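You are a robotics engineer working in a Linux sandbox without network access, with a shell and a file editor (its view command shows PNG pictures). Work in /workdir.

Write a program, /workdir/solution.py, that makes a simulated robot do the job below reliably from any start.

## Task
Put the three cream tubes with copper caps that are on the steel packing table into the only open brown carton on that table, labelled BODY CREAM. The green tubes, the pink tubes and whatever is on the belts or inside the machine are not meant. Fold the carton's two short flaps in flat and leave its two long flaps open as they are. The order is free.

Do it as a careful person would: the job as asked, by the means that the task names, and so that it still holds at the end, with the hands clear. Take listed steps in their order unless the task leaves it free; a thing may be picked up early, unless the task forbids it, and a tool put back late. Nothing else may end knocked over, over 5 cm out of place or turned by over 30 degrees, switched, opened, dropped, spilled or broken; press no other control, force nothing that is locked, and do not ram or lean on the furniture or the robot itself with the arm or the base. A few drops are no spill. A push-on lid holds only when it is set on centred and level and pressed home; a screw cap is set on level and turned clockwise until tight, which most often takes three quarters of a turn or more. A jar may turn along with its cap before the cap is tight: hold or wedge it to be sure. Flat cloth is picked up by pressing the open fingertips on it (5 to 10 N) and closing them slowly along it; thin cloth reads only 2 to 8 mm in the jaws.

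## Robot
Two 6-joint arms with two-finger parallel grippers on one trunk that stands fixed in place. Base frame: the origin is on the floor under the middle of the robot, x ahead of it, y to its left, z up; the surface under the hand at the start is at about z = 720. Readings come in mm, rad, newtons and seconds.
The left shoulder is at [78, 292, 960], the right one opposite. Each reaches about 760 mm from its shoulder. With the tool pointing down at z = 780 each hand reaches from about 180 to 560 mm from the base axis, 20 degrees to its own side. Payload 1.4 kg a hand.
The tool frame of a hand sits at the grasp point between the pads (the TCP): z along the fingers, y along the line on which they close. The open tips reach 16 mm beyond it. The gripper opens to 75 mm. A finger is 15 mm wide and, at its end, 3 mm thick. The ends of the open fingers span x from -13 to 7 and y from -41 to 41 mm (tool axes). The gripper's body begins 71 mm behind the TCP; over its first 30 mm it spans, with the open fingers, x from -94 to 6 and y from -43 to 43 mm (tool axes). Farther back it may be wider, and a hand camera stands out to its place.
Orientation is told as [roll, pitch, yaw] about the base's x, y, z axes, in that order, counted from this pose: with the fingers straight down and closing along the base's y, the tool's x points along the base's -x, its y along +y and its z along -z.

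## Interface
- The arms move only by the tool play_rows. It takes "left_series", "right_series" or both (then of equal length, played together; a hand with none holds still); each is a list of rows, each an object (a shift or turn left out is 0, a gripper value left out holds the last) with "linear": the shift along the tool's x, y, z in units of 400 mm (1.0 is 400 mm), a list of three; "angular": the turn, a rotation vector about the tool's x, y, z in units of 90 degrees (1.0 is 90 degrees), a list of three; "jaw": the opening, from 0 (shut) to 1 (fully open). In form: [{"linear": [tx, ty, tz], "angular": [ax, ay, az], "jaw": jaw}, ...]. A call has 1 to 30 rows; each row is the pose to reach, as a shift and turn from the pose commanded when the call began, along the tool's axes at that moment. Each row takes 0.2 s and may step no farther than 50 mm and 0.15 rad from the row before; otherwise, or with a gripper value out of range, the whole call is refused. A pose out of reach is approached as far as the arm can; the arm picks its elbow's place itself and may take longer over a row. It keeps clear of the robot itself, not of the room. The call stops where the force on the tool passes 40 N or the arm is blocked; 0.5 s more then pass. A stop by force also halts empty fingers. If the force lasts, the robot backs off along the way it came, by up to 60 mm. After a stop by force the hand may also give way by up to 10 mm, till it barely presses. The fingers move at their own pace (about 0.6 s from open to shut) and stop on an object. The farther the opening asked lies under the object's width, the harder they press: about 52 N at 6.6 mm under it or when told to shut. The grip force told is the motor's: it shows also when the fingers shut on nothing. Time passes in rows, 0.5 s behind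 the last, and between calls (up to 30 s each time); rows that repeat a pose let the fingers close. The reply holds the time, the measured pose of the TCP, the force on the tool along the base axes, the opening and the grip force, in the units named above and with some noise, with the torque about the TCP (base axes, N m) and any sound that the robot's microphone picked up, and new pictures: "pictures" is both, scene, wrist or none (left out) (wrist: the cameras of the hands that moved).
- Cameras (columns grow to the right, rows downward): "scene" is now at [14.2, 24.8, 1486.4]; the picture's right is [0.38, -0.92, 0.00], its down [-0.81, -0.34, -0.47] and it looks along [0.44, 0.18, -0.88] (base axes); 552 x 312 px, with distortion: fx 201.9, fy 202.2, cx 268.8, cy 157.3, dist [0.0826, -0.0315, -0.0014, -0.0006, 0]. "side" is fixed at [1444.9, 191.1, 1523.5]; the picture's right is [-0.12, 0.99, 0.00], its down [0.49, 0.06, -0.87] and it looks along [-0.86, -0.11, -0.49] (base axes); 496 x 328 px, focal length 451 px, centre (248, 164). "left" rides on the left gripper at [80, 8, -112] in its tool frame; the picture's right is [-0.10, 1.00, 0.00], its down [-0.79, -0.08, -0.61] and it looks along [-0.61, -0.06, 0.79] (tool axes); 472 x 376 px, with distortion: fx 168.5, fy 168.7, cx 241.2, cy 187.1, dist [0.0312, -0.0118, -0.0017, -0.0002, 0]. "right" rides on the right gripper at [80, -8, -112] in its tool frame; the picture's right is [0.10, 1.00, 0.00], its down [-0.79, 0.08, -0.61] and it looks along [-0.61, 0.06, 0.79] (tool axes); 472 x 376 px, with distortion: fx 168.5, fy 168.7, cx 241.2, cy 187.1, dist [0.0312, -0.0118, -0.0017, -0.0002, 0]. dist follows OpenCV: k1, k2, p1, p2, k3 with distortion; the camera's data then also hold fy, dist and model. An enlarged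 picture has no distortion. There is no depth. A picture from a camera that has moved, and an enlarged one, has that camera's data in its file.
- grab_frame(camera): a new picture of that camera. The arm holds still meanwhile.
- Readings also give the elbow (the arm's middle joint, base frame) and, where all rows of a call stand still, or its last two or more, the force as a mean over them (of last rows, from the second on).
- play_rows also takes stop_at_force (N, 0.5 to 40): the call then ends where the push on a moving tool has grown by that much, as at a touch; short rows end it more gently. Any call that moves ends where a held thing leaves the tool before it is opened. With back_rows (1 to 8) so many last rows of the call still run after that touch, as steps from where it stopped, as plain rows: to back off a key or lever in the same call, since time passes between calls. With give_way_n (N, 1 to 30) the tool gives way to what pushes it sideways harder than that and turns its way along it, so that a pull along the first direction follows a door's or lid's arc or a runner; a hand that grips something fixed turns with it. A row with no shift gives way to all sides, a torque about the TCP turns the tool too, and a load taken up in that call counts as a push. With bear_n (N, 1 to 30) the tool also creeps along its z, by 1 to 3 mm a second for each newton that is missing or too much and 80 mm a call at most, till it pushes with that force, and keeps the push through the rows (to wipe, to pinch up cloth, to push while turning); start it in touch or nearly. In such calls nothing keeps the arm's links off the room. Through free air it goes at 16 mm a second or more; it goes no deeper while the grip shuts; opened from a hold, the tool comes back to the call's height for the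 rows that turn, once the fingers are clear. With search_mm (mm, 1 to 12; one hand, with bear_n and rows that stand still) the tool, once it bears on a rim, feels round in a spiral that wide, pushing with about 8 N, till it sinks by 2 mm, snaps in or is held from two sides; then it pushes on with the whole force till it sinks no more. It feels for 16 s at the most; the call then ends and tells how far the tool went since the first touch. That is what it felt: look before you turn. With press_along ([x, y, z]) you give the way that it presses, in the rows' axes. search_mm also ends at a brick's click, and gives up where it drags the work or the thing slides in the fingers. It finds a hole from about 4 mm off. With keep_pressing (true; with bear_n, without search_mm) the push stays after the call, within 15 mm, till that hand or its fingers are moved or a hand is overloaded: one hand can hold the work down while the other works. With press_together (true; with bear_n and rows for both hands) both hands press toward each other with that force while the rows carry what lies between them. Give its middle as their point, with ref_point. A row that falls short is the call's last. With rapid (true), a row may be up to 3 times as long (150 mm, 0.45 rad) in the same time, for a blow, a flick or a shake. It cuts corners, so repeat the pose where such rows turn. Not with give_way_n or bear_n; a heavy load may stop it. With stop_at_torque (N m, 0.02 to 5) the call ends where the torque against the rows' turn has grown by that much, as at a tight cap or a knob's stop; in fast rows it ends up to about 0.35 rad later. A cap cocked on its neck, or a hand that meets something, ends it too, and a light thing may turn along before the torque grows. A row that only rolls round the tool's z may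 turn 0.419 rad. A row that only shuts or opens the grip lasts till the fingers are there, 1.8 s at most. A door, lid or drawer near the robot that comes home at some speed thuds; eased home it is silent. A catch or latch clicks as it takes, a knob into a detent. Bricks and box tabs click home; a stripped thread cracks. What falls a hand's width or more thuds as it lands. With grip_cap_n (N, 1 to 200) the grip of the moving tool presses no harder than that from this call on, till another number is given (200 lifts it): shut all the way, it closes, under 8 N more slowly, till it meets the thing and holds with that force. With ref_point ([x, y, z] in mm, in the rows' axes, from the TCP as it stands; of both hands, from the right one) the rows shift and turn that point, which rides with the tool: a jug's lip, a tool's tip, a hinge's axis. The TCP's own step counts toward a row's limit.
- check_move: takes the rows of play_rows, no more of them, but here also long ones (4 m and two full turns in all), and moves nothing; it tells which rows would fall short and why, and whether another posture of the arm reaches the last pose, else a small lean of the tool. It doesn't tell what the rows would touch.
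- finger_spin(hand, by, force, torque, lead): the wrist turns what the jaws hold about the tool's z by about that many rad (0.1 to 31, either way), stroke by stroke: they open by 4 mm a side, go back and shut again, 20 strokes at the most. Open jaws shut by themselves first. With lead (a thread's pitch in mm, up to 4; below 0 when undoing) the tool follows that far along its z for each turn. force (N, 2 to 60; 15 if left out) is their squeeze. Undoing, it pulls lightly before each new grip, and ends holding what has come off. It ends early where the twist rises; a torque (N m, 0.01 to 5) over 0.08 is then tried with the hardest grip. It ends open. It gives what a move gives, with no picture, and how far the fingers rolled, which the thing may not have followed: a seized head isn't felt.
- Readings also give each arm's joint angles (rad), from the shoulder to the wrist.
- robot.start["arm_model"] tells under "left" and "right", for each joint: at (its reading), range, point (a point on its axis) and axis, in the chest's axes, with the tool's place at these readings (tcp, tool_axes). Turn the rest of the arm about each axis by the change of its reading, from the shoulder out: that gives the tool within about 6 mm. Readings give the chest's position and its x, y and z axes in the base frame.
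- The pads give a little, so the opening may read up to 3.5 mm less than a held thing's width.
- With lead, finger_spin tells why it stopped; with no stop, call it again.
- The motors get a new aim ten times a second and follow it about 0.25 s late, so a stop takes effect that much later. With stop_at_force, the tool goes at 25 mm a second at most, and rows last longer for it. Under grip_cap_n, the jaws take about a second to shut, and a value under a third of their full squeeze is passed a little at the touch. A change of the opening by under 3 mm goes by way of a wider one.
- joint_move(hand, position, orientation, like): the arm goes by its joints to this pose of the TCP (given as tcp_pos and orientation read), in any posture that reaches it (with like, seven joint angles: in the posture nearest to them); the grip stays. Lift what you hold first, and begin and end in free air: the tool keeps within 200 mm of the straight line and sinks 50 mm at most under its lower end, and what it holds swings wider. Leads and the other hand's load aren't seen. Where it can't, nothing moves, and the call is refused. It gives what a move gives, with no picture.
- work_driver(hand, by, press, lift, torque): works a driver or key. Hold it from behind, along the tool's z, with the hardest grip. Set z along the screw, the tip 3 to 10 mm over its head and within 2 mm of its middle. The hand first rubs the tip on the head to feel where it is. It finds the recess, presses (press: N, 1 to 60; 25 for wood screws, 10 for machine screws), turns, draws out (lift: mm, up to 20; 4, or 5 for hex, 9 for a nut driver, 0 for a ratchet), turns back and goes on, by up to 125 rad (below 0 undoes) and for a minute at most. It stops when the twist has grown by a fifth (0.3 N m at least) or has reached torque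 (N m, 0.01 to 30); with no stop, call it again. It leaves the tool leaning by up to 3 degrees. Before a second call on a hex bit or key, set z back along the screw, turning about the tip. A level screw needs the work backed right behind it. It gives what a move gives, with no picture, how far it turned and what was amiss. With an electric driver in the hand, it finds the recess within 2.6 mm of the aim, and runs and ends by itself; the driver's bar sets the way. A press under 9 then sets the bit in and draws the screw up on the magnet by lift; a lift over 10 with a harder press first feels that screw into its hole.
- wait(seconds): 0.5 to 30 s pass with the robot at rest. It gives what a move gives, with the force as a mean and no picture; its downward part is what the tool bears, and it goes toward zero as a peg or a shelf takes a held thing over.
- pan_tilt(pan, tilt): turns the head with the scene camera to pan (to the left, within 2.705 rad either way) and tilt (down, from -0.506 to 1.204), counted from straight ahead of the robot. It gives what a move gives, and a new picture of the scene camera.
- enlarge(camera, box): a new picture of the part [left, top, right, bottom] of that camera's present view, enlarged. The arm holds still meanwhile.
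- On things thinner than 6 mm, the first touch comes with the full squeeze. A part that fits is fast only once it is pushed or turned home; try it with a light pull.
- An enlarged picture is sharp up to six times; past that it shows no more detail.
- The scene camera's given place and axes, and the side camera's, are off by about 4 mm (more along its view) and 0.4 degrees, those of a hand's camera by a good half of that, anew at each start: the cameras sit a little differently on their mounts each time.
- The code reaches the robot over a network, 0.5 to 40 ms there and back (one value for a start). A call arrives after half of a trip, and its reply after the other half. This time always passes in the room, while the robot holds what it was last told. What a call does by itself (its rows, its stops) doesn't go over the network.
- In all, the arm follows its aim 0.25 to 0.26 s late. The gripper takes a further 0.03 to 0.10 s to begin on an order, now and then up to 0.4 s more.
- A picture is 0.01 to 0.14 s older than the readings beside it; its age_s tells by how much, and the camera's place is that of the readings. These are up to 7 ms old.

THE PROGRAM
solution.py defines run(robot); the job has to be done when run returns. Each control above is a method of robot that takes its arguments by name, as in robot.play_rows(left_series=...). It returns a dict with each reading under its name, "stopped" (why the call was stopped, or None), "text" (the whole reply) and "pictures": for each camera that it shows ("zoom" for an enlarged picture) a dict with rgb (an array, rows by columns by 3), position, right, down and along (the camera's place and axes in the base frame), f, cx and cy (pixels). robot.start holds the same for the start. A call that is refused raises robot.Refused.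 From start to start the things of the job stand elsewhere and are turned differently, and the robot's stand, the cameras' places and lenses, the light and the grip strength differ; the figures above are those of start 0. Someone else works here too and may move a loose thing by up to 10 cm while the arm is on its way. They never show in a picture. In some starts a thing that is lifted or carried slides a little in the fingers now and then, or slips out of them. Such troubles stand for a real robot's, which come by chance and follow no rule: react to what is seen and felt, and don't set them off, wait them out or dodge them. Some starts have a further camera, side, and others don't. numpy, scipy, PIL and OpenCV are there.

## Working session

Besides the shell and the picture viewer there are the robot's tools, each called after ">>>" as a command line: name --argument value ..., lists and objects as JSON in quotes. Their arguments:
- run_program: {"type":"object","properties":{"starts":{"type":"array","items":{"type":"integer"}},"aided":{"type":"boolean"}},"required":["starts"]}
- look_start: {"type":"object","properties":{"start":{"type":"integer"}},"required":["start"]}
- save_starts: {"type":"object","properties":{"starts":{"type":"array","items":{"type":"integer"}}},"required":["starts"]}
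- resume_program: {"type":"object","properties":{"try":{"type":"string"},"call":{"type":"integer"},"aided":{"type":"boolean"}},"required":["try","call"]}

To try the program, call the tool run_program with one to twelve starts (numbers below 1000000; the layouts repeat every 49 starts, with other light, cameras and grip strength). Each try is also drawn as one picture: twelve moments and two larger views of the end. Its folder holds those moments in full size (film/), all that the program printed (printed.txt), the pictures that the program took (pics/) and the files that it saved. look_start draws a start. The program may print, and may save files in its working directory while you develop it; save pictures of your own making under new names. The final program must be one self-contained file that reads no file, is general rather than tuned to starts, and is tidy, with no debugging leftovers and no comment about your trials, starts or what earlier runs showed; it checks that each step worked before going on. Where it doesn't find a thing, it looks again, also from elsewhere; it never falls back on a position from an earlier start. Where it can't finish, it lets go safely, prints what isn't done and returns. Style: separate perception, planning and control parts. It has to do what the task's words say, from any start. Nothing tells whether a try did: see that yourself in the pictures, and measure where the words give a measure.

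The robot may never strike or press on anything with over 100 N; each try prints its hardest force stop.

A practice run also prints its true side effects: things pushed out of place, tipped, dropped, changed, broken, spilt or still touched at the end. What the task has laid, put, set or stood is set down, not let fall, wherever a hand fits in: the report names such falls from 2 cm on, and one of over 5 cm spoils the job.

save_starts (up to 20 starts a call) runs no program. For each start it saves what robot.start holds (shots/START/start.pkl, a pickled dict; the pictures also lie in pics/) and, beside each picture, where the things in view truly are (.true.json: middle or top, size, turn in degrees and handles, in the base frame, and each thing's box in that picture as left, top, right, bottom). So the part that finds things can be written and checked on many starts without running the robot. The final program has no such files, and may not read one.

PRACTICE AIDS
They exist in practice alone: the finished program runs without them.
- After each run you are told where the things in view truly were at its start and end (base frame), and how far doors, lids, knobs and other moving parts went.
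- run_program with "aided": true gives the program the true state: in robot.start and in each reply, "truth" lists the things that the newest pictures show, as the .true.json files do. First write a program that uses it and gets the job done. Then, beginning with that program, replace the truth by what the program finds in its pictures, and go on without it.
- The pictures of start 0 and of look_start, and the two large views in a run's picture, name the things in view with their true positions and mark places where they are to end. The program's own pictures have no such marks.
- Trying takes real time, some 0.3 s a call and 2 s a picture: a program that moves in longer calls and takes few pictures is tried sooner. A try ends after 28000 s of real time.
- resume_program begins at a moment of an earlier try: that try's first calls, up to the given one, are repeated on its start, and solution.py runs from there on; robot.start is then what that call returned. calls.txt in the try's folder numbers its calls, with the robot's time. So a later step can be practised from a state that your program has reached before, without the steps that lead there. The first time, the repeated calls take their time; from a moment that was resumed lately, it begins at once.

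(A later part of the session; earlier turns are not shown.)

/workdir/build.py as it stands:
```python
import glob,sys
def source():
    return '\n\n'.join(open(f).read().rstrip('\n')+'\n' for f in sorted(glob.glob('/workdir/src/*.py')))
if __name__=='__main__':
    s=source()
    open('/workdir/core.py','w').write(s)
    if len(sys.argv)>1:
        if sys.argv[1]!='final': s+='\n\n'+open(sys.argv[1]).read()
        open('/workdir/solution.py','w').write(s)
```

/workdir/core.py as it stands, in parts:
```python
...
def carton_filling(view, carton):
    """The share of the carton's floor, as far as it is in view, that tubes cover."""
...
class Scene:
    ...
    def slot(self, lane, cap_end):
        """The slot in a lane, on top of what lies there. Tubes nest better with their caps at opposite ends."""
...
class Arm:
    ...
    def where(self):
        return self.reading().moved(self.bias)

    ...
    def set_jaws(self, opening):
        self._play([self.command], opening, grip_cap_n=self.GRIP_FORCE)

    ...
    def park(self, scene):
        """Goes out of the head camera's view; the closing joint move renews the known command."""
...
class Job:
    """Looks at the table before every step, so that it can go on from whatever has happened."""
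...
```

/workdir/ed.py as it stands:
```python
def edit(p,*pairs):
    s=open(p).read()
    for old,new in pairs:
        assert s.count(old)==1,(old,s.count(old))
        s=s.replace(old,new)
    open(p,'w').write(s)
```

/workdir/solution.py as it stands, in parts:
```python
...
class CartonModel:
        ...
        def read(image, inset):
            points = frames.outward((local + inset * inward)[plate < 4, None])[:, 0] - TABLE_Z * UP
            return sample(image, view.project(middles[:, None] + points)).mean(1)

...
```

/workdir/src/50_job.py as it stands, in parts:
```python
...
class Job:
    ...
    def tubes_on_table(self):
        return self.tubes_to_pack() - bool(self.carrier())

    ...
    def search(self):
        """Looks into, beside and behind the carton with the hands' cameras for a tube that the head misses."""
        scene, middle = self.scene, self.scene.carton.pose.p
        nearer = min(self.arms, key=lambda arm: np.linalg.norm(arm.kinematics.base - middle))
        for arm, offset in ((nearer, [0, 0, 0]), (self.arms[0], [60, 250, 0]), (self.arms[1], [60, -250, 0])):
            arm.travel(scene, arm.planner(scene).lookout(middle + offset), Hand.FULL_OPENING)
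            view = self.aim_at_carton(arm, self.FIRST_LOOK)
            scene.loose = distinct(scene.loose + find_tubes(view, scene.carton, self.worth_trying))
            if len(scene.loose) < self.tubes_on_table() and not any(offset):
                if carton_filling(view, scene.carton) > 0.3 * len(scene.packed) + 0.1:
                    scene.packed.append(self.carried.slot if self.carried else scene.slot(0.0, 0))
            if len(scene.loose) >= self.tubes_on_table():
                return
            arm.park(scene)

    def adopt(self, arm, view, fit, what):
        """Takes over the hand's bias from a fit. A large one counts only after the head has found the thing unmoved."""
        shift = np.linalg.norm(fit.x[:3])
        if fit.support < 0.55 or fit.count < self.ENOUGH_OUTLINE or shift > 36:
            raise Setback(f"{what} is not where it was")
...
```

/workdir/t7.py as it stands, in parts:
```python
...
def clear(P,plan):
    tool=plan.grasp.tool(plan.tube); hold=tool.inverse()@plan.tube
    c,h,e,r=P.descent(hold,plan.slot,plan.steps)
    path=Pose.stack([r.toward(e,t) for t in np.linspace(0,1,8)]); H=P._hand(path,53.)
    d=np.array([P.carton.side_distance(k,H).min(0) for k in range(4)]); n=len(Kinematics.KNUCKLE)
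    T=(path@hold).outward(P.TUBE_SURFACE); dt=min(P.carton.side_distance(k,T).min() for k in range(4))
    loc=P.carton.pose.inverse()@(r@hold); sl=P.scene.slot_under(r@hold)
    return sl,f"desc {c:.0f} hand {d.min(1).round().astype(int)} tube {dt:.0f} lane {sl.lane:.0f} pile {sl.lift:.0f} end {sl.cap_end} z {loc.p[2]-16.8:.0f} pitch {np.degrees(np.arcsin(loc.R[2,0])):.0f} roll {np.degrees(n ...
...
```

```bash
cd /workdir; for s in 252 247 257; do echo == $s; grep -n "find_tubes hand\|filling\|^SURVEY\|search" runs/025_start$s/trace.txt | cut -c1-170; done; grep -n "find_tubes hand" -B6 runs/025_start252/trace.txt | cut -c1-170 | head -40
```

```text
== 252
19:SURVEY carton [538.7  27.1] 66.2 flaps [-36.3 -37.5 -35.8 -37. ] loose [[420.0, -260.0], [560.0, -259.0]] packed [] (7.6s)
22:   find_tubes hand []
23:   filling 0.00 
28:   find_tubes hand [[483.0, 301.0]]
40:SURVEY carton [538.8  27. ] 66.2 flaps [-36.6 -37.5 -35.9 -37.6] loose [[560.0, -259.0], [420.0, -260.0], [483.0, 301.0]] packed [] (6.2s)
57:SURVEY carton [538.8  27. ] 66.3 flaps [-36.6 -37.5 -35.9 -38. ] loose [[420.0, -260.0], [560.0, -259.0]] packed [] (8.6s)
90:SURVEY carton [538.4  26.7] 66.2 flaps [-36.8 -80.4 -35.8 -38.2] loose [[420.0, -260.0], [560.0, -259.0]] packed [] (9.3s)
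124:SURVEY carton [538.5  27.2] 66.2 flaps [-79.8 -81.  -35.7 -38.5] loose [[420.0, -260.0], [560.0, -259.0]] packed [] (10.1s)
157:   filling 0.30 
167:SURVEY carton [538.5  27.2] 66.2 flaps [-79.8 -81.2 -35.8 -39.4] loose [[420.0, -260.0]] packed [(-28, 0, 1)] (8.9s)
182:SURVEY carton [538.6  27.2] 66.2 flaps [-79.8 -81.1 -35.7 -39.3] loose [[420.0, -260.0]] packed [(-28, 0, 1)] (10.4s)
212:SURVEY carton [538.5  27.2] 66.2 flaps [-79.6 -81.2 -35.7 -39.3] loose [] packed [(-28, 0, 1)] (13.5s)
239:   filling 0.62 
247:SURVEY carton [538.5  27.2] 66.2 flaps [-79.7 -81.1 -35.7 -37.5] loose [] packed [(-28, 0, 1), (12, 0, 1)] (8.3s)
250:   find_tubes hand []
251:   filling 0.74 
256:SURVEY carton [538.7  27.2] 66.2 flaps [-79.8 -81.1 -35.7 -38.1] loose [] packed [(-28, 0, 1), (12, 0, 1), (0, 20, 0)] (4.0s)
276:SURVEY carton [538.7  27.2] 66.2 flaps [-79.7 -81.2 -35.8 -38.8] loose [] packed [(-28, 0, 1), (12, 0, 1), (0, 20, 0)] (5.7s)
312:SURVEY carton [538.3  27. ] 66.2 flaps [-79.2  90.7 -35.5 -38.7] loose [] packed [(-28, 0, 1), (12, 0, 1), (0, 20, 0)] (5.7s)
340:SURVEY carton [538.6  27.1] 65.9 flaps [ 90.2  91.  -35.6 -38.3] loose [] packed [(-28, 0, 1), (12, 0, 1), (0, 20, 0)] (3.9s)
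== 247
22:SURVEY carton [413.7 118.4] 20.7 flaps [-37.  -36.2 -36.8 -37.3] loose [[511.0, -157.0], [370.0, -158.0]] packed [] (7.9s)
25:   find_tubes hand []
26:   filling 0.00 
31:   find_tubes hand [[429.0, 403.0]]
46:SURVEY carton [413.6 118.4] 20.7 flaps [-37.9 -36.1 -36.7 -37.3] loose [[511.0, -157.0], [370.0, -158.0], [429.0, 403.0]] packed [] (6.0s)
66:SURVEY carton [413.6 118.4] 20.7 flaps [-38.5 -36.1 -36.6 -37.3] loose [[510.0, -157.0], [370.0, -157.0]] packed [] (9.1s)
99:SURVEY carton [413.6 118.4] 20.8 flaps [-38.4 -76.4 -36.6 -37.4] loose [[511.0, -157.0], [370.0, -158.0]] packed [] (8.6s)
134:   filling 0.31 
145:SURVEY carton [413.4 118.1] 20.7 flaps [-38.3 -76.3 -36.6 -37.3] loose [[370.0, -157.0]] packed [(33, 0, 1)] (9.3s)
162:SURVEY carton [413.4 118.1] 20.7 flaps [-38.3 -76.4 -36.7 -37.4] loose [[370.0, -157.0]] packed [(33, 0, 1)] (8.8s)
193:SURVEY carton [413.4 118.1] 20.7 flaps [-38.3 -76.3 -36.8 -37.4] loose [] packed [(33, 0, 1)] (12.2s)
221:   filling 0.61 
229:SURVEY carton [413.4 119.1] 21.2 flaps [-38.1 -77.6 -36.7 -37.4] loose [] packed [(33, 0, 1), (-10, 0, 1)] (8.7s)
233:   find_tubes hand [[432.0, 405.0]]
241:SURVEY carton [413.5 119.2] 21.2 flaps [-37.9 -77.9 -36.7 -37.5] loose [[432.0, 405.0]] packed [(33, 0, 1), (-10, 0, 1)] (8.9s)
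275:   filling 0.69 
279:SURVEY carton [413.3 119.4] 21.3 flaps [-38.1 -77.7 -36.6 -37.3] loose [] packed [(33, 0, 1), (-10, 0, 1), (-5, 21, 0)] (3.5s)
298:SURVEY carton [413.3 119.4] 21.3 flaps [-38.4 -77.8 -36.9 -37.5] loose [] packed [(33, 0, 1), (-10, 0, 1), (-5, 21, 0)] (5.2s)
324:SURVEY carton [413.5 119.5] 21.3 flaps [ 89.7 -78.1 -37.  -37.5] loose [] packed [(33, 0, 1), (-10, 0, 1), (-5, 21, 0)] (2.9s)
353:SURVEY carton [412.4 119.1] 21.3 flaps [ 88.3  89.1 -36.7 -37.3] loose [] packed [(33, 0, 1), (-10, 0, 1), (-5, 21, 0)] (2.0s)
== 257
20:SURVEY carton [410.9 136.8] 74.9 flaps [-38.3 -38.2 -35.6 -37.3] loose [[366.0, -212.0], [506.0, -213.0]] packed [] (7.3s)
24:   find_tubes hand []
25:   filling 0.00 
30:   find_tubes hand [[435.0, 348.0]]
43:SURVEY carton [410.9 136.7] 74.9 flaps [-39.  -38.2 -35.5 -37.6] loose [[506.0, -213.0], [366.0, -212.0], [435.0, 348.0]] packed [] (6.1s)
75:SURVEY carton [410.8 137.2] 75.0 flaps [-74.4 -38.5 -35.4 -38.4] loose [[506.0, -213.0], [366.0, -212.0], [435.0, 348.0]] packed [] (8.4s)
93:SURVEY carton [410.7 137.2] 75.0 flaps [-72.8 -38.4 -35.2 -38.9] loose [[366.0, -212.0], [506.0, -213.0]] packed [] (10.7s)
128:SURVEY carton [410.6 136.4] 75.2 flaps [-71.8 -81.1 -35.1 -39.1] loose [[506.0, -213.0], [366.0, -212.0]] packed [] (10.3s)
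161:   filling 0.31 
172:SURVEY carton [410.7 136.6] 75.2 flaps [-71.5 -82.1 -35.2 -38.9] loose [[506.0, -213.0]] packed [(-26, 0, 1)] (9.1s)
188:SURVEY carton [410.7 136.5] 75.2 flaps [-71.4 -82.4 -35.2 -39. ] loose [[506.0, -213.0]] packed [(-26, 0, 1)] (8.8s)
219:SURVEY carton [410.7 136.6] 75.2 flaps [-71.2 -82.6 -35.2 -39.2] loose [] packed [(-26, 0, 1)] (11.4s)
246:   filling 0.59 
256:SURVEY carton [410.9 136.6] 75.3 flaps [-71.5 -82.8 -35.4 -38.3] loose [] packed [(-26, 0, 1), (17, 0, 1)] (8.7s)
259:   find_tubes hand []
260:   filling 0.62 
265:   find_tubes hand [[434.0, 350.0]]
274:SURVEY carton [410.9 136.6] 75.3 flaps [-71.6 -83.  -35.3 -38.7] loose [[434.0, 350.0]] packed [(-26, 0, 1), (17, 0, 1)] (8.1s)
309:   filling 0.67 
313:SURVEY carton [410.9 136.7] 75.3 flaps [-71.6 -83.  -35.3 -39. ] loose [] packed [(-26, 0, 1), (17, 0, 1), (-2, 19, 0)] (2.5s)
332:SURVEY carton [410.8 136.8] 75.3 flaps [-71.4 -82.9 -35.2 -39.3] loose [] packed [(-26, 0, 1), (17, 0, 1), (-2, 19, 0)] (5.4s)
360:SURVEY carton [411.  136.4] 75.1 flaps [ 89.4 -82.5 -35.3 -38.5] loose [] packed [(-26, 0, 1), (17, 0, 1), (-2, 19, 0)] (2.9s)
387:SURVEY carton [410.7 136.1] 75.0 flaps [ 88.8  88.8 -35.  -38. ] loose [] packed [(-26, 0, 1), (17, 0, 1), (-2, 19, 0)] (3.2s)
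16-   find_tubes head [[422.0, -260.0], [562.0, -260.0]]
17-   #6 tube [479.8 302.4] -90.4 bias [0. 0. 0. 0. 0. 0.] sup 0.90/76 
18-   find_tubes head []
19-SURVEY carton [538.7  27.1] 66.2 flaps [-36.3 -37.5 -35.8 -37. ] loose [[420.0, -260.0], [560.0, -259.0]] packed [] (7.6s)
20-      travel left t=26.2 p=[483.6  60.7 947.1] lag=[ 1.6 -3.1 -3.9] o=74.8  
21-   #7 carton [538.7  27.1] 66.2 flaps [-36.3 -37.6 -35.7 -37. ] +-[1.5 1.6] bias [-4.3  6.8  0.8 -1.7  1.8  2.5] sup 0.88/119 
22:   find_tubes hand []
23-   filling 0.00 
24-      travel left t=33.4 p=[ 196.8  528.4 1018.8] lag=[-1.1 -1.6  2. ] o=74.8  
25-      travel left t=38.2 p=[542.2 280.5 951.1] lag=[-0.6 -1.  -5.2] o=74.8  
26-   #8 carton [538.7  27.1] 66.2 flaps [-36.7 -37.5 -35.9 -37. ] +-[1.1 1.7] bias [-0.5  3.9  1.3 -3.2  1.6  1.8] sup 0.81/107 
27-   #8 tube [483.1 301. ] -90.7 bias [-0.5  3.9  1.3 -3.2  1.6  1.8] sup 0.89/53 
28:   find_tubes hand [[483.0, 301.0]]
--
244-   find_tubes head []
245-   #94 tube [479.8 302.6] -90.4 bias [0. 0. 0. 0. 0. 0.] sup 0.90/76 
246-   find_tubes head []
247-SURVEY carton [538.5  27.2] 66.2 flaps [-79.7 -81.1 -35.7 -37.5] loose [] packed [(-28, 0, 1), (12, 0, 1)] (8.3s)
248-      travel left t=455.2 p=[484.5  59.5 946.9] lag=[ 0.6 -1.8 -3.7] o=75.1  
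249-   #95 carton [538.5  27.2] 66.2 flaps [-79.8 -81.  -35.4 -37.5] +-[1.5 1.4] bias [-4.8  4.7  1.  -0.5  1.3  3. ] sup 0.90/128 
250:   find_tubes hand []
```

```bash
cd /workdir; python3 - <<'E'
from ed import edit
edit('src/50_job.py',
('''        """Looks into, beside and behind the carton with the hands' cameras for a tube that the head misses."""
''','''        """Looks beside and behind the carton with the hands' cameras for a tube that the head misses.

        A tube that was lost on the way and lies nowhere else counts as packed if the carton looks full enough."""
'''),
("((nearer, [0, 0, 0]), (self.arms[0], [60, 250, 0]), (self.arms[1], [60, -250, 0]))","((self.arms[0], [60, 250, 0]), (self.arms[1], [60, -250, 0]), (nearer, [0, 0, 0]))"),
('''            if len(scene.loose) < self.tubes_on_table() and not any(offset):
                if carton_filling(view, scene.carton) > 0.3 * len(scene.packed) + 0.1:
                    scene.packed.append(self.carried.slot if self.carried else scene.slot(0.0, 0))
''',''),
('''                return
            arm.park(scene)
''','''                return
            arm.park(scene)
        if self.carried and carton_filling(view, scene.carton) > 0.3 * len(scene.packed) + 0.1:
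            scene.packed.append(self.carried.slot)
            self.carried = None
'''))
E
grep -h -B1 "slipped out" runs/0*/trace.txt | grep -v "^--\|Looking" | cut -c1-150; grep -h "held d" runs/02*/trace.txt | awk -F'[][]' '{split($2,a," "); s=0; for(i in a) s+=a[i]*a[i]; if (s>100) print}' | cut -c1-120 | head -20
```

```text
      travel right t=226.4 p=[ 443.4 -260.6  935.9] lag=[0. 0. 0.] o=0.0 stopped in row 7 (right hand): the held thing left the tool; the commanded po
      withdraw right t=107.5 p=[ 519.6 -327.5  824.5] lag=[ 3.5 -0.8  6.6] o=0.2  
      withdraw right t=160.2 p=[ 539.9 -322.8  820.5] lag=[0. 0. 0.] o=0.1 stopped in row 7 (right hand): the held thing left the tool; the commanded 
      withdraw left t=272.1 p=[569.6 277.2 819.3] lag=[0. 0. 0.] o=0.0 stopped in row 7 (left hand): the held thing left the tool; the commanded pose 
      withdraw right t=60.3 p=[ 320.1 -287.6  828.5] lag=[0. 0. 0.] o=0.1 stopped in row 8 (right hand): the held thing left the tool; the commanded p
      withdraw right t=163.9 p=[ 509.2 -278.6  823.1] lag=[0. 0. 0.] o=0.0 stopped in row 7 (right hand): the held thing left the tool; the commanded 
      withdraw left t=214.1 p=[ 375.5 -196.6  816.4] lag=[0. 0. 0.] o=0.0 stopped in row 8 (left hand): the held thing left the tool; the commanded po
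      travel left t=171.6 p=[377.8 292.9 931.8] lag=[0. 0. 0.] o=0.9 stopped in row 7 (left hand): the held thing left the tool; the commanded pose is
      withdraw right t=642.9 p=[ 387.1 -286.9  820.5] lag=[0. 0. 0.] o=0.0 stopped in row 7 (right hand): the held thing left the tool; the commanded 
      withdraw right t=1011.9 p=[ 372.5 -278.5  830. ] lag=[2.9 2.7 5. ] o=32.8  
      withdraw left t=117.0 p=[432.1 318.1 815.7] lag=[0. 0. 0.] o=0.0 stopped in row 7 (left hand): the held thing left the tool; the commanded pose 
      withdraw left t=50.4 p=[582.1 317.7 826.4] lag=[0. 0. 0.] o=0.0 stopped in row 7 (left hand): the held thing left the tool; the commanded pose i
      withdraw left t=53.9 p=[463.8 321.5 824.5] lag=[0. 0. 0.] o=0.0 stopped in row 7 (left hand): the held thing left the tool; the commanded pose i
      withdraw right t=54.1 p=[ 505.1 -187.   818.3] lag=[ 3.8 -0.5  9.7] o=49.0  
      withdraw right t=103.6 p=[ 365.6 -186.1  824.1] lag=[ 3.1 -0.4  4. ] o=35.8  ['heard: thud']
      withdraw right t=177.7 p=[ 420.2 -195.   822. ] lag=[0. 0. 0.] o=0.9 stopped in row 7 (right hand): the held thing left the tool; the commanded 
      withdraw right t=51.7 p=[ 548.5 -187.2  823.4] lag=[ 2.5  1.6 10.2] o=41.2  ['heard: thud']
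      withdraw right t=217.0 p=[ 646.2 -313.   818.6] lag=[0. 0. 0.] o=0.0 stopped in row 7 (right hand): the held thing left the tool; the commanded 
   #5 held d=[-1.4 -3.8 -1.8  8.8  0.3 -5. ] tip [-21.   -1.   -8.7] sup 0.79/30 
   #15 held d=[ 0.8  1.  -6.8 -2.8 13.1  2.3] tip [-15.6  -1.1 -18.5] sup 0.85/33 
   #21 held d=[ -1.8  -1.7  -1.4  -0.8 -13.2  -2.2] tip [ 34.8  -0.3 -12.9] sup 0.92/35 
   #22 held d=[ 1.8 -1.5 -1.3 -0.1 10.6  1.2] tip [ 31.8  -1.7 -14.9] sup 0.81/37 
   #26 held d=[  0.6   0.2   4.8   2.4 -15.6   1.6] tip [32.  -1.9 -9. ] sup 0.79/35 
   #36 held d=[ -2.5  -0.6  -1.4  -1.2 -11.6  -1. ] tip [ 34.2  -0.4 -13.3] sup 0.92/36 
   #37 held d=[ 1.9 -1.5 -1.2 -0.2  9.8  0.9] tip [ 31.3  -1.9 -15.1] sup 0.79/35 
   #41 held d=[  0.7   0.4   4.5   2.6 -14.5   1.8] tip [31.  -1.8 -9.5] sup 0.86/32 
   #51 held d=[ -2.4   0.8  -0.9  -1.5 -11.1  -0.4] tip [ 34.5  -0.7 -13.9] sup 0.93/34 
   #52 held d=[ 2.  -1.3 -1.2 -0.7  9.6  0.5] tip [ 31.4  -2.  -15.7] sup 0.80/35 
   #41 held d=[ -1.7   0.6   1.3   0.5 -13.4  -3.6] tip [ 41.7   0.  -11.4] sup 0.91/32 
   #42 held d=[-1.6  0.2 -1.2  0.2 11.5  1.1] tip [ 42.2   0.1 -13.2] sup 0.87/31 
   #21 held d=[ -3.   -0.8  -1.4  -0.6 -10.5  -2.1] tip [ 44.   -0.8 -12.2] sup 0.87/33 
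   #20 held d=[-0.8  4.1  0.4 -8.8 -0.5  3.9] tip [-19.9  -1.8  -8.4] sup 0.55/35 
   #28 held d=[-1.9  4.3 -0.2  7.1 -0.2 13. ] tip [ 34.9  -0.9 -13.4] sup 0.65/47 
   #29 held d=[ 0.3  3.7  0.2 -6.2 -0.1 -8.3] tip [ 34.4   3.2 -13.2] sup 0.89/45 
   #33 held d=[-1.  -4.   0.9 -4.  -0.8 -8.2] tip [44.4  4.9 -6. ] sup 0.68/35 
   #34 held d=[-5.  -2.3  0.4 20.3  4.3 11.9] tip [48.6  1.3 -8.5] sup 0.66/37 
   #35 held d=[ 1.2 -0.2  0.9 -6.  11.3 -0.9] tip [46.6  1.4 -6.8] sup 0.91/31 
```

```bash
cd /workdir; cat > hooks2.py <<'E'
N=Counter()
_aim=Job.aim_at_carton
def aim(self,arm,look,flaps=()):
    r=_aim(self,arm,look,flaps)
    if arm.hold is not None and not N['done']:
        n=len(self.scene.packed); which=int(self.scene.carton.x+self.scene.carton.y)%1
        if n==N['tube'] and (look is self.FIRST_LOOK)==N['hover']:
            N['done']=1; print('Looking HOOK drop',n,N['hover'],(arm.where()@arm.hold).p)
            arm.set_jaws(58.0)
    return r
Job.aim_at_carton=aim
_run2=run
def run(robot):
    N.clear(); k=int(abs(robot.start['left_tcp_pos'][0])*10)
    N['tube']=k%3; N['hover']=(k//3)%3>0
    _run2(robot)
E
cat dev_log.py hooks2.py > dev_x3.py; python3 build.py dev_x3.py
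```

```text
(no output)
```

>>> run_program --starts '[253,254,259,262]'

```text
start 253: the program ran to its end; ended at 310 s after 147 calls; force stops 0; side effects: tube was dropped, not set down; body cream tube was let fall 18 cm into its place; picture: runs/026_start253/film.png
truly, at the start (base frame, mm): body cream tube middle [380.0, 304.0, 730.0], turned 0.0 degrees; cardboard carton middle [428.0, 108.0, 777.0], turned 167.0 degrees; body cream tube middle [320.0, -256.0, 730.0], turned 0.0 degrees; body cream tube middle [460.0, -256.0, 730.0], turned 0.0 degrees; left carton flap middle [538.0, 83.0, 859.0], turned to -35.0 degrees (shut 90.0, open 0.0); right carton flap middle [318.0, 133.0, 859.0], turned to -35.0 degrees (shut 90.0, open 0.0); back carton flap middle [409.0, 21.0, 862.0], turned to -35.0 degrees (shut 90.0, open 0.0); front carton flap middle [447.0, 194.0, 862.0], turned to -35.0 degrees (shut 90.0, open 0.0); tube cap middle [380.0, 225.0, 740.0], turned 0.0 degrees; tube cap middle [320.0, -336.0, 740.0], turned 0.0 degrees; tube cap middle [460.0, -335.0, 740.0], turned 0.0 degrees
truly, at the end (base frame, mm): body cream tube middle [431.0, 105.0, 749.0], turned 76.0 degrees; cardboard carton middle [431.0, 102.0, 777.0], turned 167.0 degrees; body cream tube middle [413.0, 66.0, 736.0], turned 73.0 degrees; body cream tube middle [434.0, 148.0, 736.0], turned 80.0 degrees; left carton flap middle [489.0, 88.0, 832.0], turned to 89.5 degrees (shut 90.0, open 0.0); right carton flap middle [373.0, 116.0, 833.0], turned to 88.0 degrees (shut 90.0, open 0.0); tube cap middle [288.0, 627.0, 740.0], turned 178.0 degrees; lot card middle [285.0, -660.0, 721.0], turned -90.0 degrees; foot balm tube middle [290.0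, 706.0, 730.0], turned 178.0 degrees; rubber stamp middle [420.0, -630.0, 759.0], turned -85.0 degrees; foot balm tube middle [360.0, 704.0, 730.0], turned -6.0 degrees; tube cap middle [488.0, 629.0, 755.0], turned 90.0 degrees; ink pad middle [410.0, -745.0, 728.0], turned -90.0 degrees; tube cap middle [368.0, 783.0, 740.0], turned -6.0 degrees; carton belt button middle [580.0, -545.0, 791.0], slid to -0.0 (shut 0.0, open 4.0); front carton flap middle [451.0, 188.0, 863.0], turned to -34.3 degrees (shut 90.0, open 0.0)
truly, parts that move: left carton flap turns from 90 (shut) to 0 (open) degrees: -35 at the start, -35 to 89.5 on the way, 89.5 at the end; right carton flap turns from 90 (shut) to 0 (open) degrees: -35 at the start, -38.3 to 88.1 on the way, 88 at the end; back carton flap turns from 90 (shut) to 0 (open) degrees: -35 at the start, -35.3 to -35 on the way, -35.2 at the end; front carton flap turns from 90 (shut) to 0 (open) degrees: -35 at the start, -35 to -34.3 on the way, -34.3 at the end; carton belt button slides from 0 (shut) to 4 (open) mm: -0 at the start, -0 to -0 on the way, -0 at the end; tray belt button slides from 0 (shut) to 4 (open) mm: -0 at the start, -0 to -0 on the way, -0 at the end; belt speed switch turns from -40 (shut) to 40 (open) degrees: -40 at the start, -40 to -40 on the way, -40 at the end; tube belt button slides from 0 (shut) to 4 (open) mm: -0 at the start, -0 to -0 on the way, -0 at the end
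Looking HOOK drop
Looking again: the tube slipped out of the right hand
Done: three tubes packed and both short flaps folded in.

start 254: the program ran to its end; ended at 397 s after 176 calls; force stops 0; side effects: tube was dropped, not set down; body cream tube was let fall 19 cm into its place; picture: runs/026_start254/film.png
truly, at the start (base frame, mm): body cream tube middle [430.0, 354.0, 730.0], turned 0.0 degrees; cardboard carton middle [460.0, 109.0, 777.0], turned -88.0 degrees; body cream tube middle [370.0, -207.0, 730.0], turned 0.0 degrees; body cream tube middle [510.0, -206.0, 730.0], turned 0.0 degrees; left carton flap middle [457.0, 222.0, 859.0], turned to -35.0 degrees (shut 90.0, open 0.0); right carton flap middle [464.0, -4.0, 859.0], turned to -35.0 degrees (shut 90.0, open 0.0); front carton flap middle [371.0, 106.0, 862.0], turned to -35.0 degrees (shut 90.0, open 0.0); tube cap middle [430.0, 275.0, 740.0], turned 0.0 degrees; back carton flap middle [549.0, 112.0, 862.0], turned to -35.0 degrees (shut 90.0, open 0.0); tube cap middle [370.0, -286.0, 740.0], turned 0.0 degrees; tube cap middle [510.0, -285.0, 740.0], turned 0.0 degrees
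truly, at the end (base frame, mm): body cream tube middle [488.0, 106.0, 736.0], turned -178.0 degrees; cardboard carton middle [462.0, 111.0, 777.0], turned -88.0 degrees; body cream tube middle [437.0, 112.0, 736.0], turned 9.0 degrees; body cream tube middle [508.0, 113.0, 757.0], turned 7.0 degrees; left carton flap middle [460.0, 171.0, 830.0], turned to 92.7 degrees (shut 90.0, open 0.0); right carton flap middle [465.0, 51.0, 831.0], turned to 90.6 degrees (shut 90.0, open 0.0); lot card middle [335.0, -610.0, 721.0], turned -90.0 degrees; tube cap middle [338.0, 677.0, 740.0], turned 178.0 degrees; rubber stamp middle [470.0, -580.0, 759.0], turned -85.0 degrees; foot balm tube middle [340.0, 756.0, 730.0], turned 178.0 degrees; ink pad middle [460.0, -695.0, 728.0], turned -90.0 degrees; foot balm tube middle [410.0, 754.0, 730.0], turned -6.0 degrees
truly, parts that move: left carton flap turns from 90 (shut) to 0 (open) degrees: -35 at the start, -37.1 to 92.9 on the way, 92.7 at the end; right carton flap turns from 90 (shut) to 0 (open) degrees: -35 at the start, -83.7 to 90.6 on the way, 90.6 at the end; front carton flap turns from 90 (shut) to 0 (open) degrees: -35 at the start, -35 to -34.8 on the way, -34.8 at the end; back carton flap turns from 90 (shut) to 0 (open) degrees: -35 at the start, -36 to -35 on the way, -35.9 at the end; carton belt button slides from 0 (shut) to 4 (open) mm: -0 at the start, -0 to -0 on the way, -0 at the end; tray belt button slides from 0 (shut) to 4 (open) mm: -0 at the start, -0 to -0 on the way, -0 at the end; belt speed switch turns from -40 (shut) to 40 (open) degrees: -40 at the start, -40 to -40 on the way, -40 at the end; tube belt button slides from 0 (shut) to 4 (open) mm: -0 at the start, -0 to -0 on the way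, -0 at the end
Looking HOOK drop
Looking again: the tube slipped out of the left hand
Looking again: the carton may have been moved
Done: three tubes packed and both short flaps folded in.

start 259: the program ran to its end; ended at 379 s after 166 calls; force stops 0; side effects: tube was dropped, not set down; body cream tube was let fall 19 cm into its place; picture: runs/026_start259/film.png
truly, at the start (base frame, mm): body cream tube middle [380.0, 354.0, 730.0], turned 0.0 degrees; cardboard carton middle [414.0, 112.0, 777.0], turned 134.0 degrees; body cream tube middle [320.0, -206.0, 730.0], turned 0.0 degrees; body cream tube middle [460.0, -206.0, 730.0], turned 0.0 degrees; left carton flap middle [493.0, 31.0, 859.0], turned to -35.0 degrees (shut 90.0, open 0.0); right carton flap middle [335.0, 193.0, 859.0], turned to -35.0 degrees (shut 90.0, open 0.0); tube cap middle [460.0, -285.0, 740.0], turned 0.0 degrees; tube cap middle [320.0, -286.0, 740.0], turned 0.0 degrees; back carton flap middle [351.0, 50.0, 862.0], turned to -35.0 degrees (shut 90.0, open 0.0); front carton flap middle [477.0, 174.0, 862.0], turned to -35.0 degrees (shut 90.0, open 0.0); carton belt button middle [580.0, -495.0, 791.0], slid to -0.0 (shut 0.0, open 4.0); tube cap middle [380.0, 275.0, 740.0], turned 0.0 degrees; rubber stamp middle [420.0, -580.0, 759.0], turned -85.0 degrees; tray belt button middle [580.0, -555.0, 791.0], slid to -0.0 (shut 0.0, open 4.0); belt speed switch middle [661.0, -525.0, 800.0], turned to -40.0 degrees (shut -40.0, open 40.0); lot card middle [285.0, -610.0, 721.0], turned -90.0 degrees
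truly, at the end (base frame, mm): body cream tube middle [385.0, 78.0, 736.0], turned -132.0 degrees; cardboard carton middle [415.0, 112.0, 777.0], turned 135.0 degrees; body cream tube middle [433.0, 142.0, 736.0], turned 43.0 degrees; body cream tube middle [421.0, 104.0, 746.0], turned -127.0 degrees; left carton flap middle [458.0, 69.0, 832.0], turned to 89.8 degrees (shut 90.0, open 0.0); right carton flap middle [373.0, 155.0, 831.0], turned to 90.6 degrees (shut 90.0, open 0.0); lot card middle [285.0, -610.0, 721.0], turned -90.0 degrees; tube cap middle [287.0, 677.0, 740.0], turned 178.0 degrees; rubber stamp middle [420.0, -580.0, 759.0], turned -85.0 degrees; foot balm tube middle [290.0, 756.0, 730.0], turned 178.0 degrees; ink pad middle [410.0, -695.0, 728.0], turned -90.0 degrees; foot balm tube middle [359.0, 754.0, 730.0], turned -6.0 degrees; tube cap middle [488.0, 679.0, 755.0], turned 90.0 degrees; carton belt button middle [580.0, -495.0, 791.0], slid to -0.0 (shut 0.0, open 4.0); tray belt button middle [580.0, -555.0, 791.0], slid to -0.0 (shut 0.0, open 4.0); tube belt button middle [580.0, -615.0, 791.0], slid to -0.0 (shut 0.0, open 4.0)
truly, parts that move: left carton flap turns from 90 (shut) to 0 (open) degrees: -35 at the start, -35 to 90 on the way, 89.8 at the end; right carton flap turns from 90 (shut) to 0 (open) degrees: -35 at the start, -77.2 to 90.6 on the way, 90.6 at the end; back carton flap turns from 90 (shut) to 0 (open) degrees: -35 at the start, -35 to -34.8 on the way, -34.8 at the end; front carton flap turns from 90 (shut) to 0 (open) degrees: -35 at the start, -35 to -34.8 on the way, -34.8 at the end; carton belt button slides from 0 (shut) to 4 (open) mm: -0 at the start, -0 to -0 on the way, -0 at the end; tray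 belt button slides from 0 (shut) to 4 (open) mm: -0 at the start, -0 to -0 on the way, -0 at the end; belt speed switch turns from -40 (shut) to 40 (open) degrees: -40 at the start, -40 to -40 on the way, -40 at the end; tube belt button slides from 0 (shut) to 4 (open) mm: -0 at the start, -0 to -0 on the way, -0 at the end
Looking HOOK drop
Looking again: the tube slipped out of the left hand
Done: three tubes packed and both short flaps folded in.

start 262: the program ran to its end; ended at 311 s after 145 calls; force stops 0; side effects: tube was dropped, not set down; body cream tube was let fall 10 cm into its place; picture: runs/026_start262/film.png
truly, at the start (base frame, mm): body cream tube middle [480.0, 354.0, 730.0], turned 0.0 degrees; cardboard carton middle [470.0, 125.0, 777.0], turned 160.0 degrees; body cream tube middle [420.0, -206.0, 730.0], turned 0.0 degrees; body cream tube middle [560.0, -206.0, 730.0], turned 0.0 degrees; left carton flap middle [576.0, 86.0, 859.0], turned to -35.0 degrees (shut 90.0, open 0.0); right carton flap middle [364.0, 164.0, 859.0], turned to -35.0 degrees (shut 90.0, open 0.0); tube cap middle [420.0, -286.0, 740.0], turned 0.0 degrees; tube cap middle [560.0, -285.0, 740.0], turned 0.0 degrees; front carton flap middle [500.0, 208.0, 862.0], turned to -35.0 degrees (shut 90.0, open 0.0); back carton flap middle [440.0, 42.0, 862.0], turned to -35.0 degrees (shut 90.0, open 0.0); tube cap middle [480.0, 275.0, 740.0], turned 0.0 degrees; rubber stamp middle [520.0, -580.0, 759.0], turned -85.0 degrees; lot card middle [385.0, -610.0, 721.0], turned -90.0 degrees; carton belt button middle [680.0, -495.0, 791.0], slid to -0.0 (shut 0.0, open 4.0); tray belt button middle [680.0, -555.0, 791.0], slid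 to -0.0 (shut 0.0, open 4.0); tube belt button middle [680.0, -615.0, 791.0], slid to -0.0 (shut 0.0, open 4.0)
truly, at the end (base frame, mm): body cream tube middle [466.0, 91.0, 745.0], turned -107.0 degrees; cardboard carton middle [470.0, 125.0, 777.0], turned 160.0 degrees; body cream tube middle [487.0, 167.0, 742.0], turned -110.0 degrees; body cream tube middle [466.0, 130.0, 736.0], turned 69.0 degrees; left carton flap middle [527.0, 105.0, 832.0], turned to 88.4 degrees (shut 90.0, open 0.0); right carton flap middle [414.0, 146.0, 832.0], turned to 88.9 degrees (shut 90.0, open 0.0); lot card middle [385.0, -610.0, 721.0], turned -90.0 degrees; tube cap middle [387.0, 677.0, 740.0], turned 178.0 degrees; foot balm tube middle [390.0, 756.0, 730.0], turned 178.0 degrees; rubber stamp middle [520.0, -580.0, 759.0], turned -85.0 degrees; ink pad middle [510.0, -695.0, 728.0], turned -90.0 degrees
truly, parts that move: left carton flap turns from 90 (shut) to 0 (open) degrees: -35 at the start, -35 to 88.4 on the way, 88.4 at the end; right carton flap turns from 90 (shut) to 0 (open) degrees: -35 at the start, -36 to 89 on the way, 88.9 at the end; front carton flap turns from 90 (shut) to 0 (open) degrees: -35 at the start, -35 to -34.9 on the way, -34.9 at the end; back carton flap turns from 90 (shut) to 0 (open) degrees: -35 at the start, -35 to -34.9 on the way, -34.9 at the end; carton belt button slides from 0 (shut) to 4 (open) mm: -0 at the start, -0 to -0 on the way, -0 at the end; tray belt button slides from 0 (shut) to 4 (open) mm: -0 at the start, -0 to -0 on the way, -0 at the end; tube belt button slides from 0 (shut) to 4 (open) mm: -0 at the start, -0 to -0 on the way, -0 at the end; belt speed switch turns from -40 (shut) to 40 (open)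 degrees: -40 at the start, -40 to -40 on the way, -40 at the end
Looking HOOK drop
Looking again: the tube slipped out of the right hand
Done: three tubes packed and both short flaps folded in.
```

```bash
cd /workdir; for s in 253 254 259 262; do grep -h "HOOK\|filling" runs/026_start$s/trace.txt | tr '\n' ' ' | tr -s ' '; echo; done; python3 build.py final; python3 - <<'E'
import ast,re,collections
s=open('solution.py').read(); t=ast.parse(s)
defs=set()
for n in ast.walk(t):
    if isinstance(n,(ast.FunctionDef,ast.ClassDef)): defs.add(n.name)
    if isinstance(n,ast.Name) and isinstance(n.ctx,ast.Store): defs.add(n.id)
    if isinstance(n,ast.Attribute) and isinstance(n.ctx,ast.Store): defs.add(n.attr)
    if isinstance(n,ast.arg): defs.add(n.arg)
used=collections.Counter()
for n in ast.walk(t):
    if isinstance(n,ast.Name) and isinstance(n.ctx,ast.Load): used[n.id]+=1
    if isinstance(n,ast.Attribute) and isinstance(n.ctx,ast.Load): used[n.attr]+=1
print('unused',[d for d in defs if not used[d] and not d.startswith('__')])
for f in ast.walk(t):
    if isinstance(f,ast.FunctionDef):
        st={n.id for n in ast.walk(f) if isinstance(n,ast.Name) and isinstance(n.ctx,ast.Store)}|{a.arg for a in f.args.args}
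        ld={n.id for n in ast.walk(f) if isinstance(n,ast.Name) and isinstance(n.ctx,ast.Load)}
        u=st-ld-{'_','self','cls'}
        if u: print(f.name,u)
print(max(map(len,s.split('\n'))),[i+1 for i,l in enumerate(s.split('\n')) if len(l)>120])
E
```

```text
 filling 0.29 Looking HOOK drop 1 True [406.4 91.1 929.4] filling 0.57 filling 0.82 
Looking HOOK drop 0 True [489.8 123.4 933.6] filling 0.30 filling 0.59 filling 0.76 
 filling 0.32 Looking HOOK drop 1 True [415.5 99.4 933.8] filling 0.56 filling 0.79 
Looking HOOK drop 0 False [467.7 130.3 863.8] filling 0.31 filling 0.48 filling 0.74 
unused ['_']
124 [300, 629, 1036, 1050, 1291, 1503, 1505, 1613, 1615]
```

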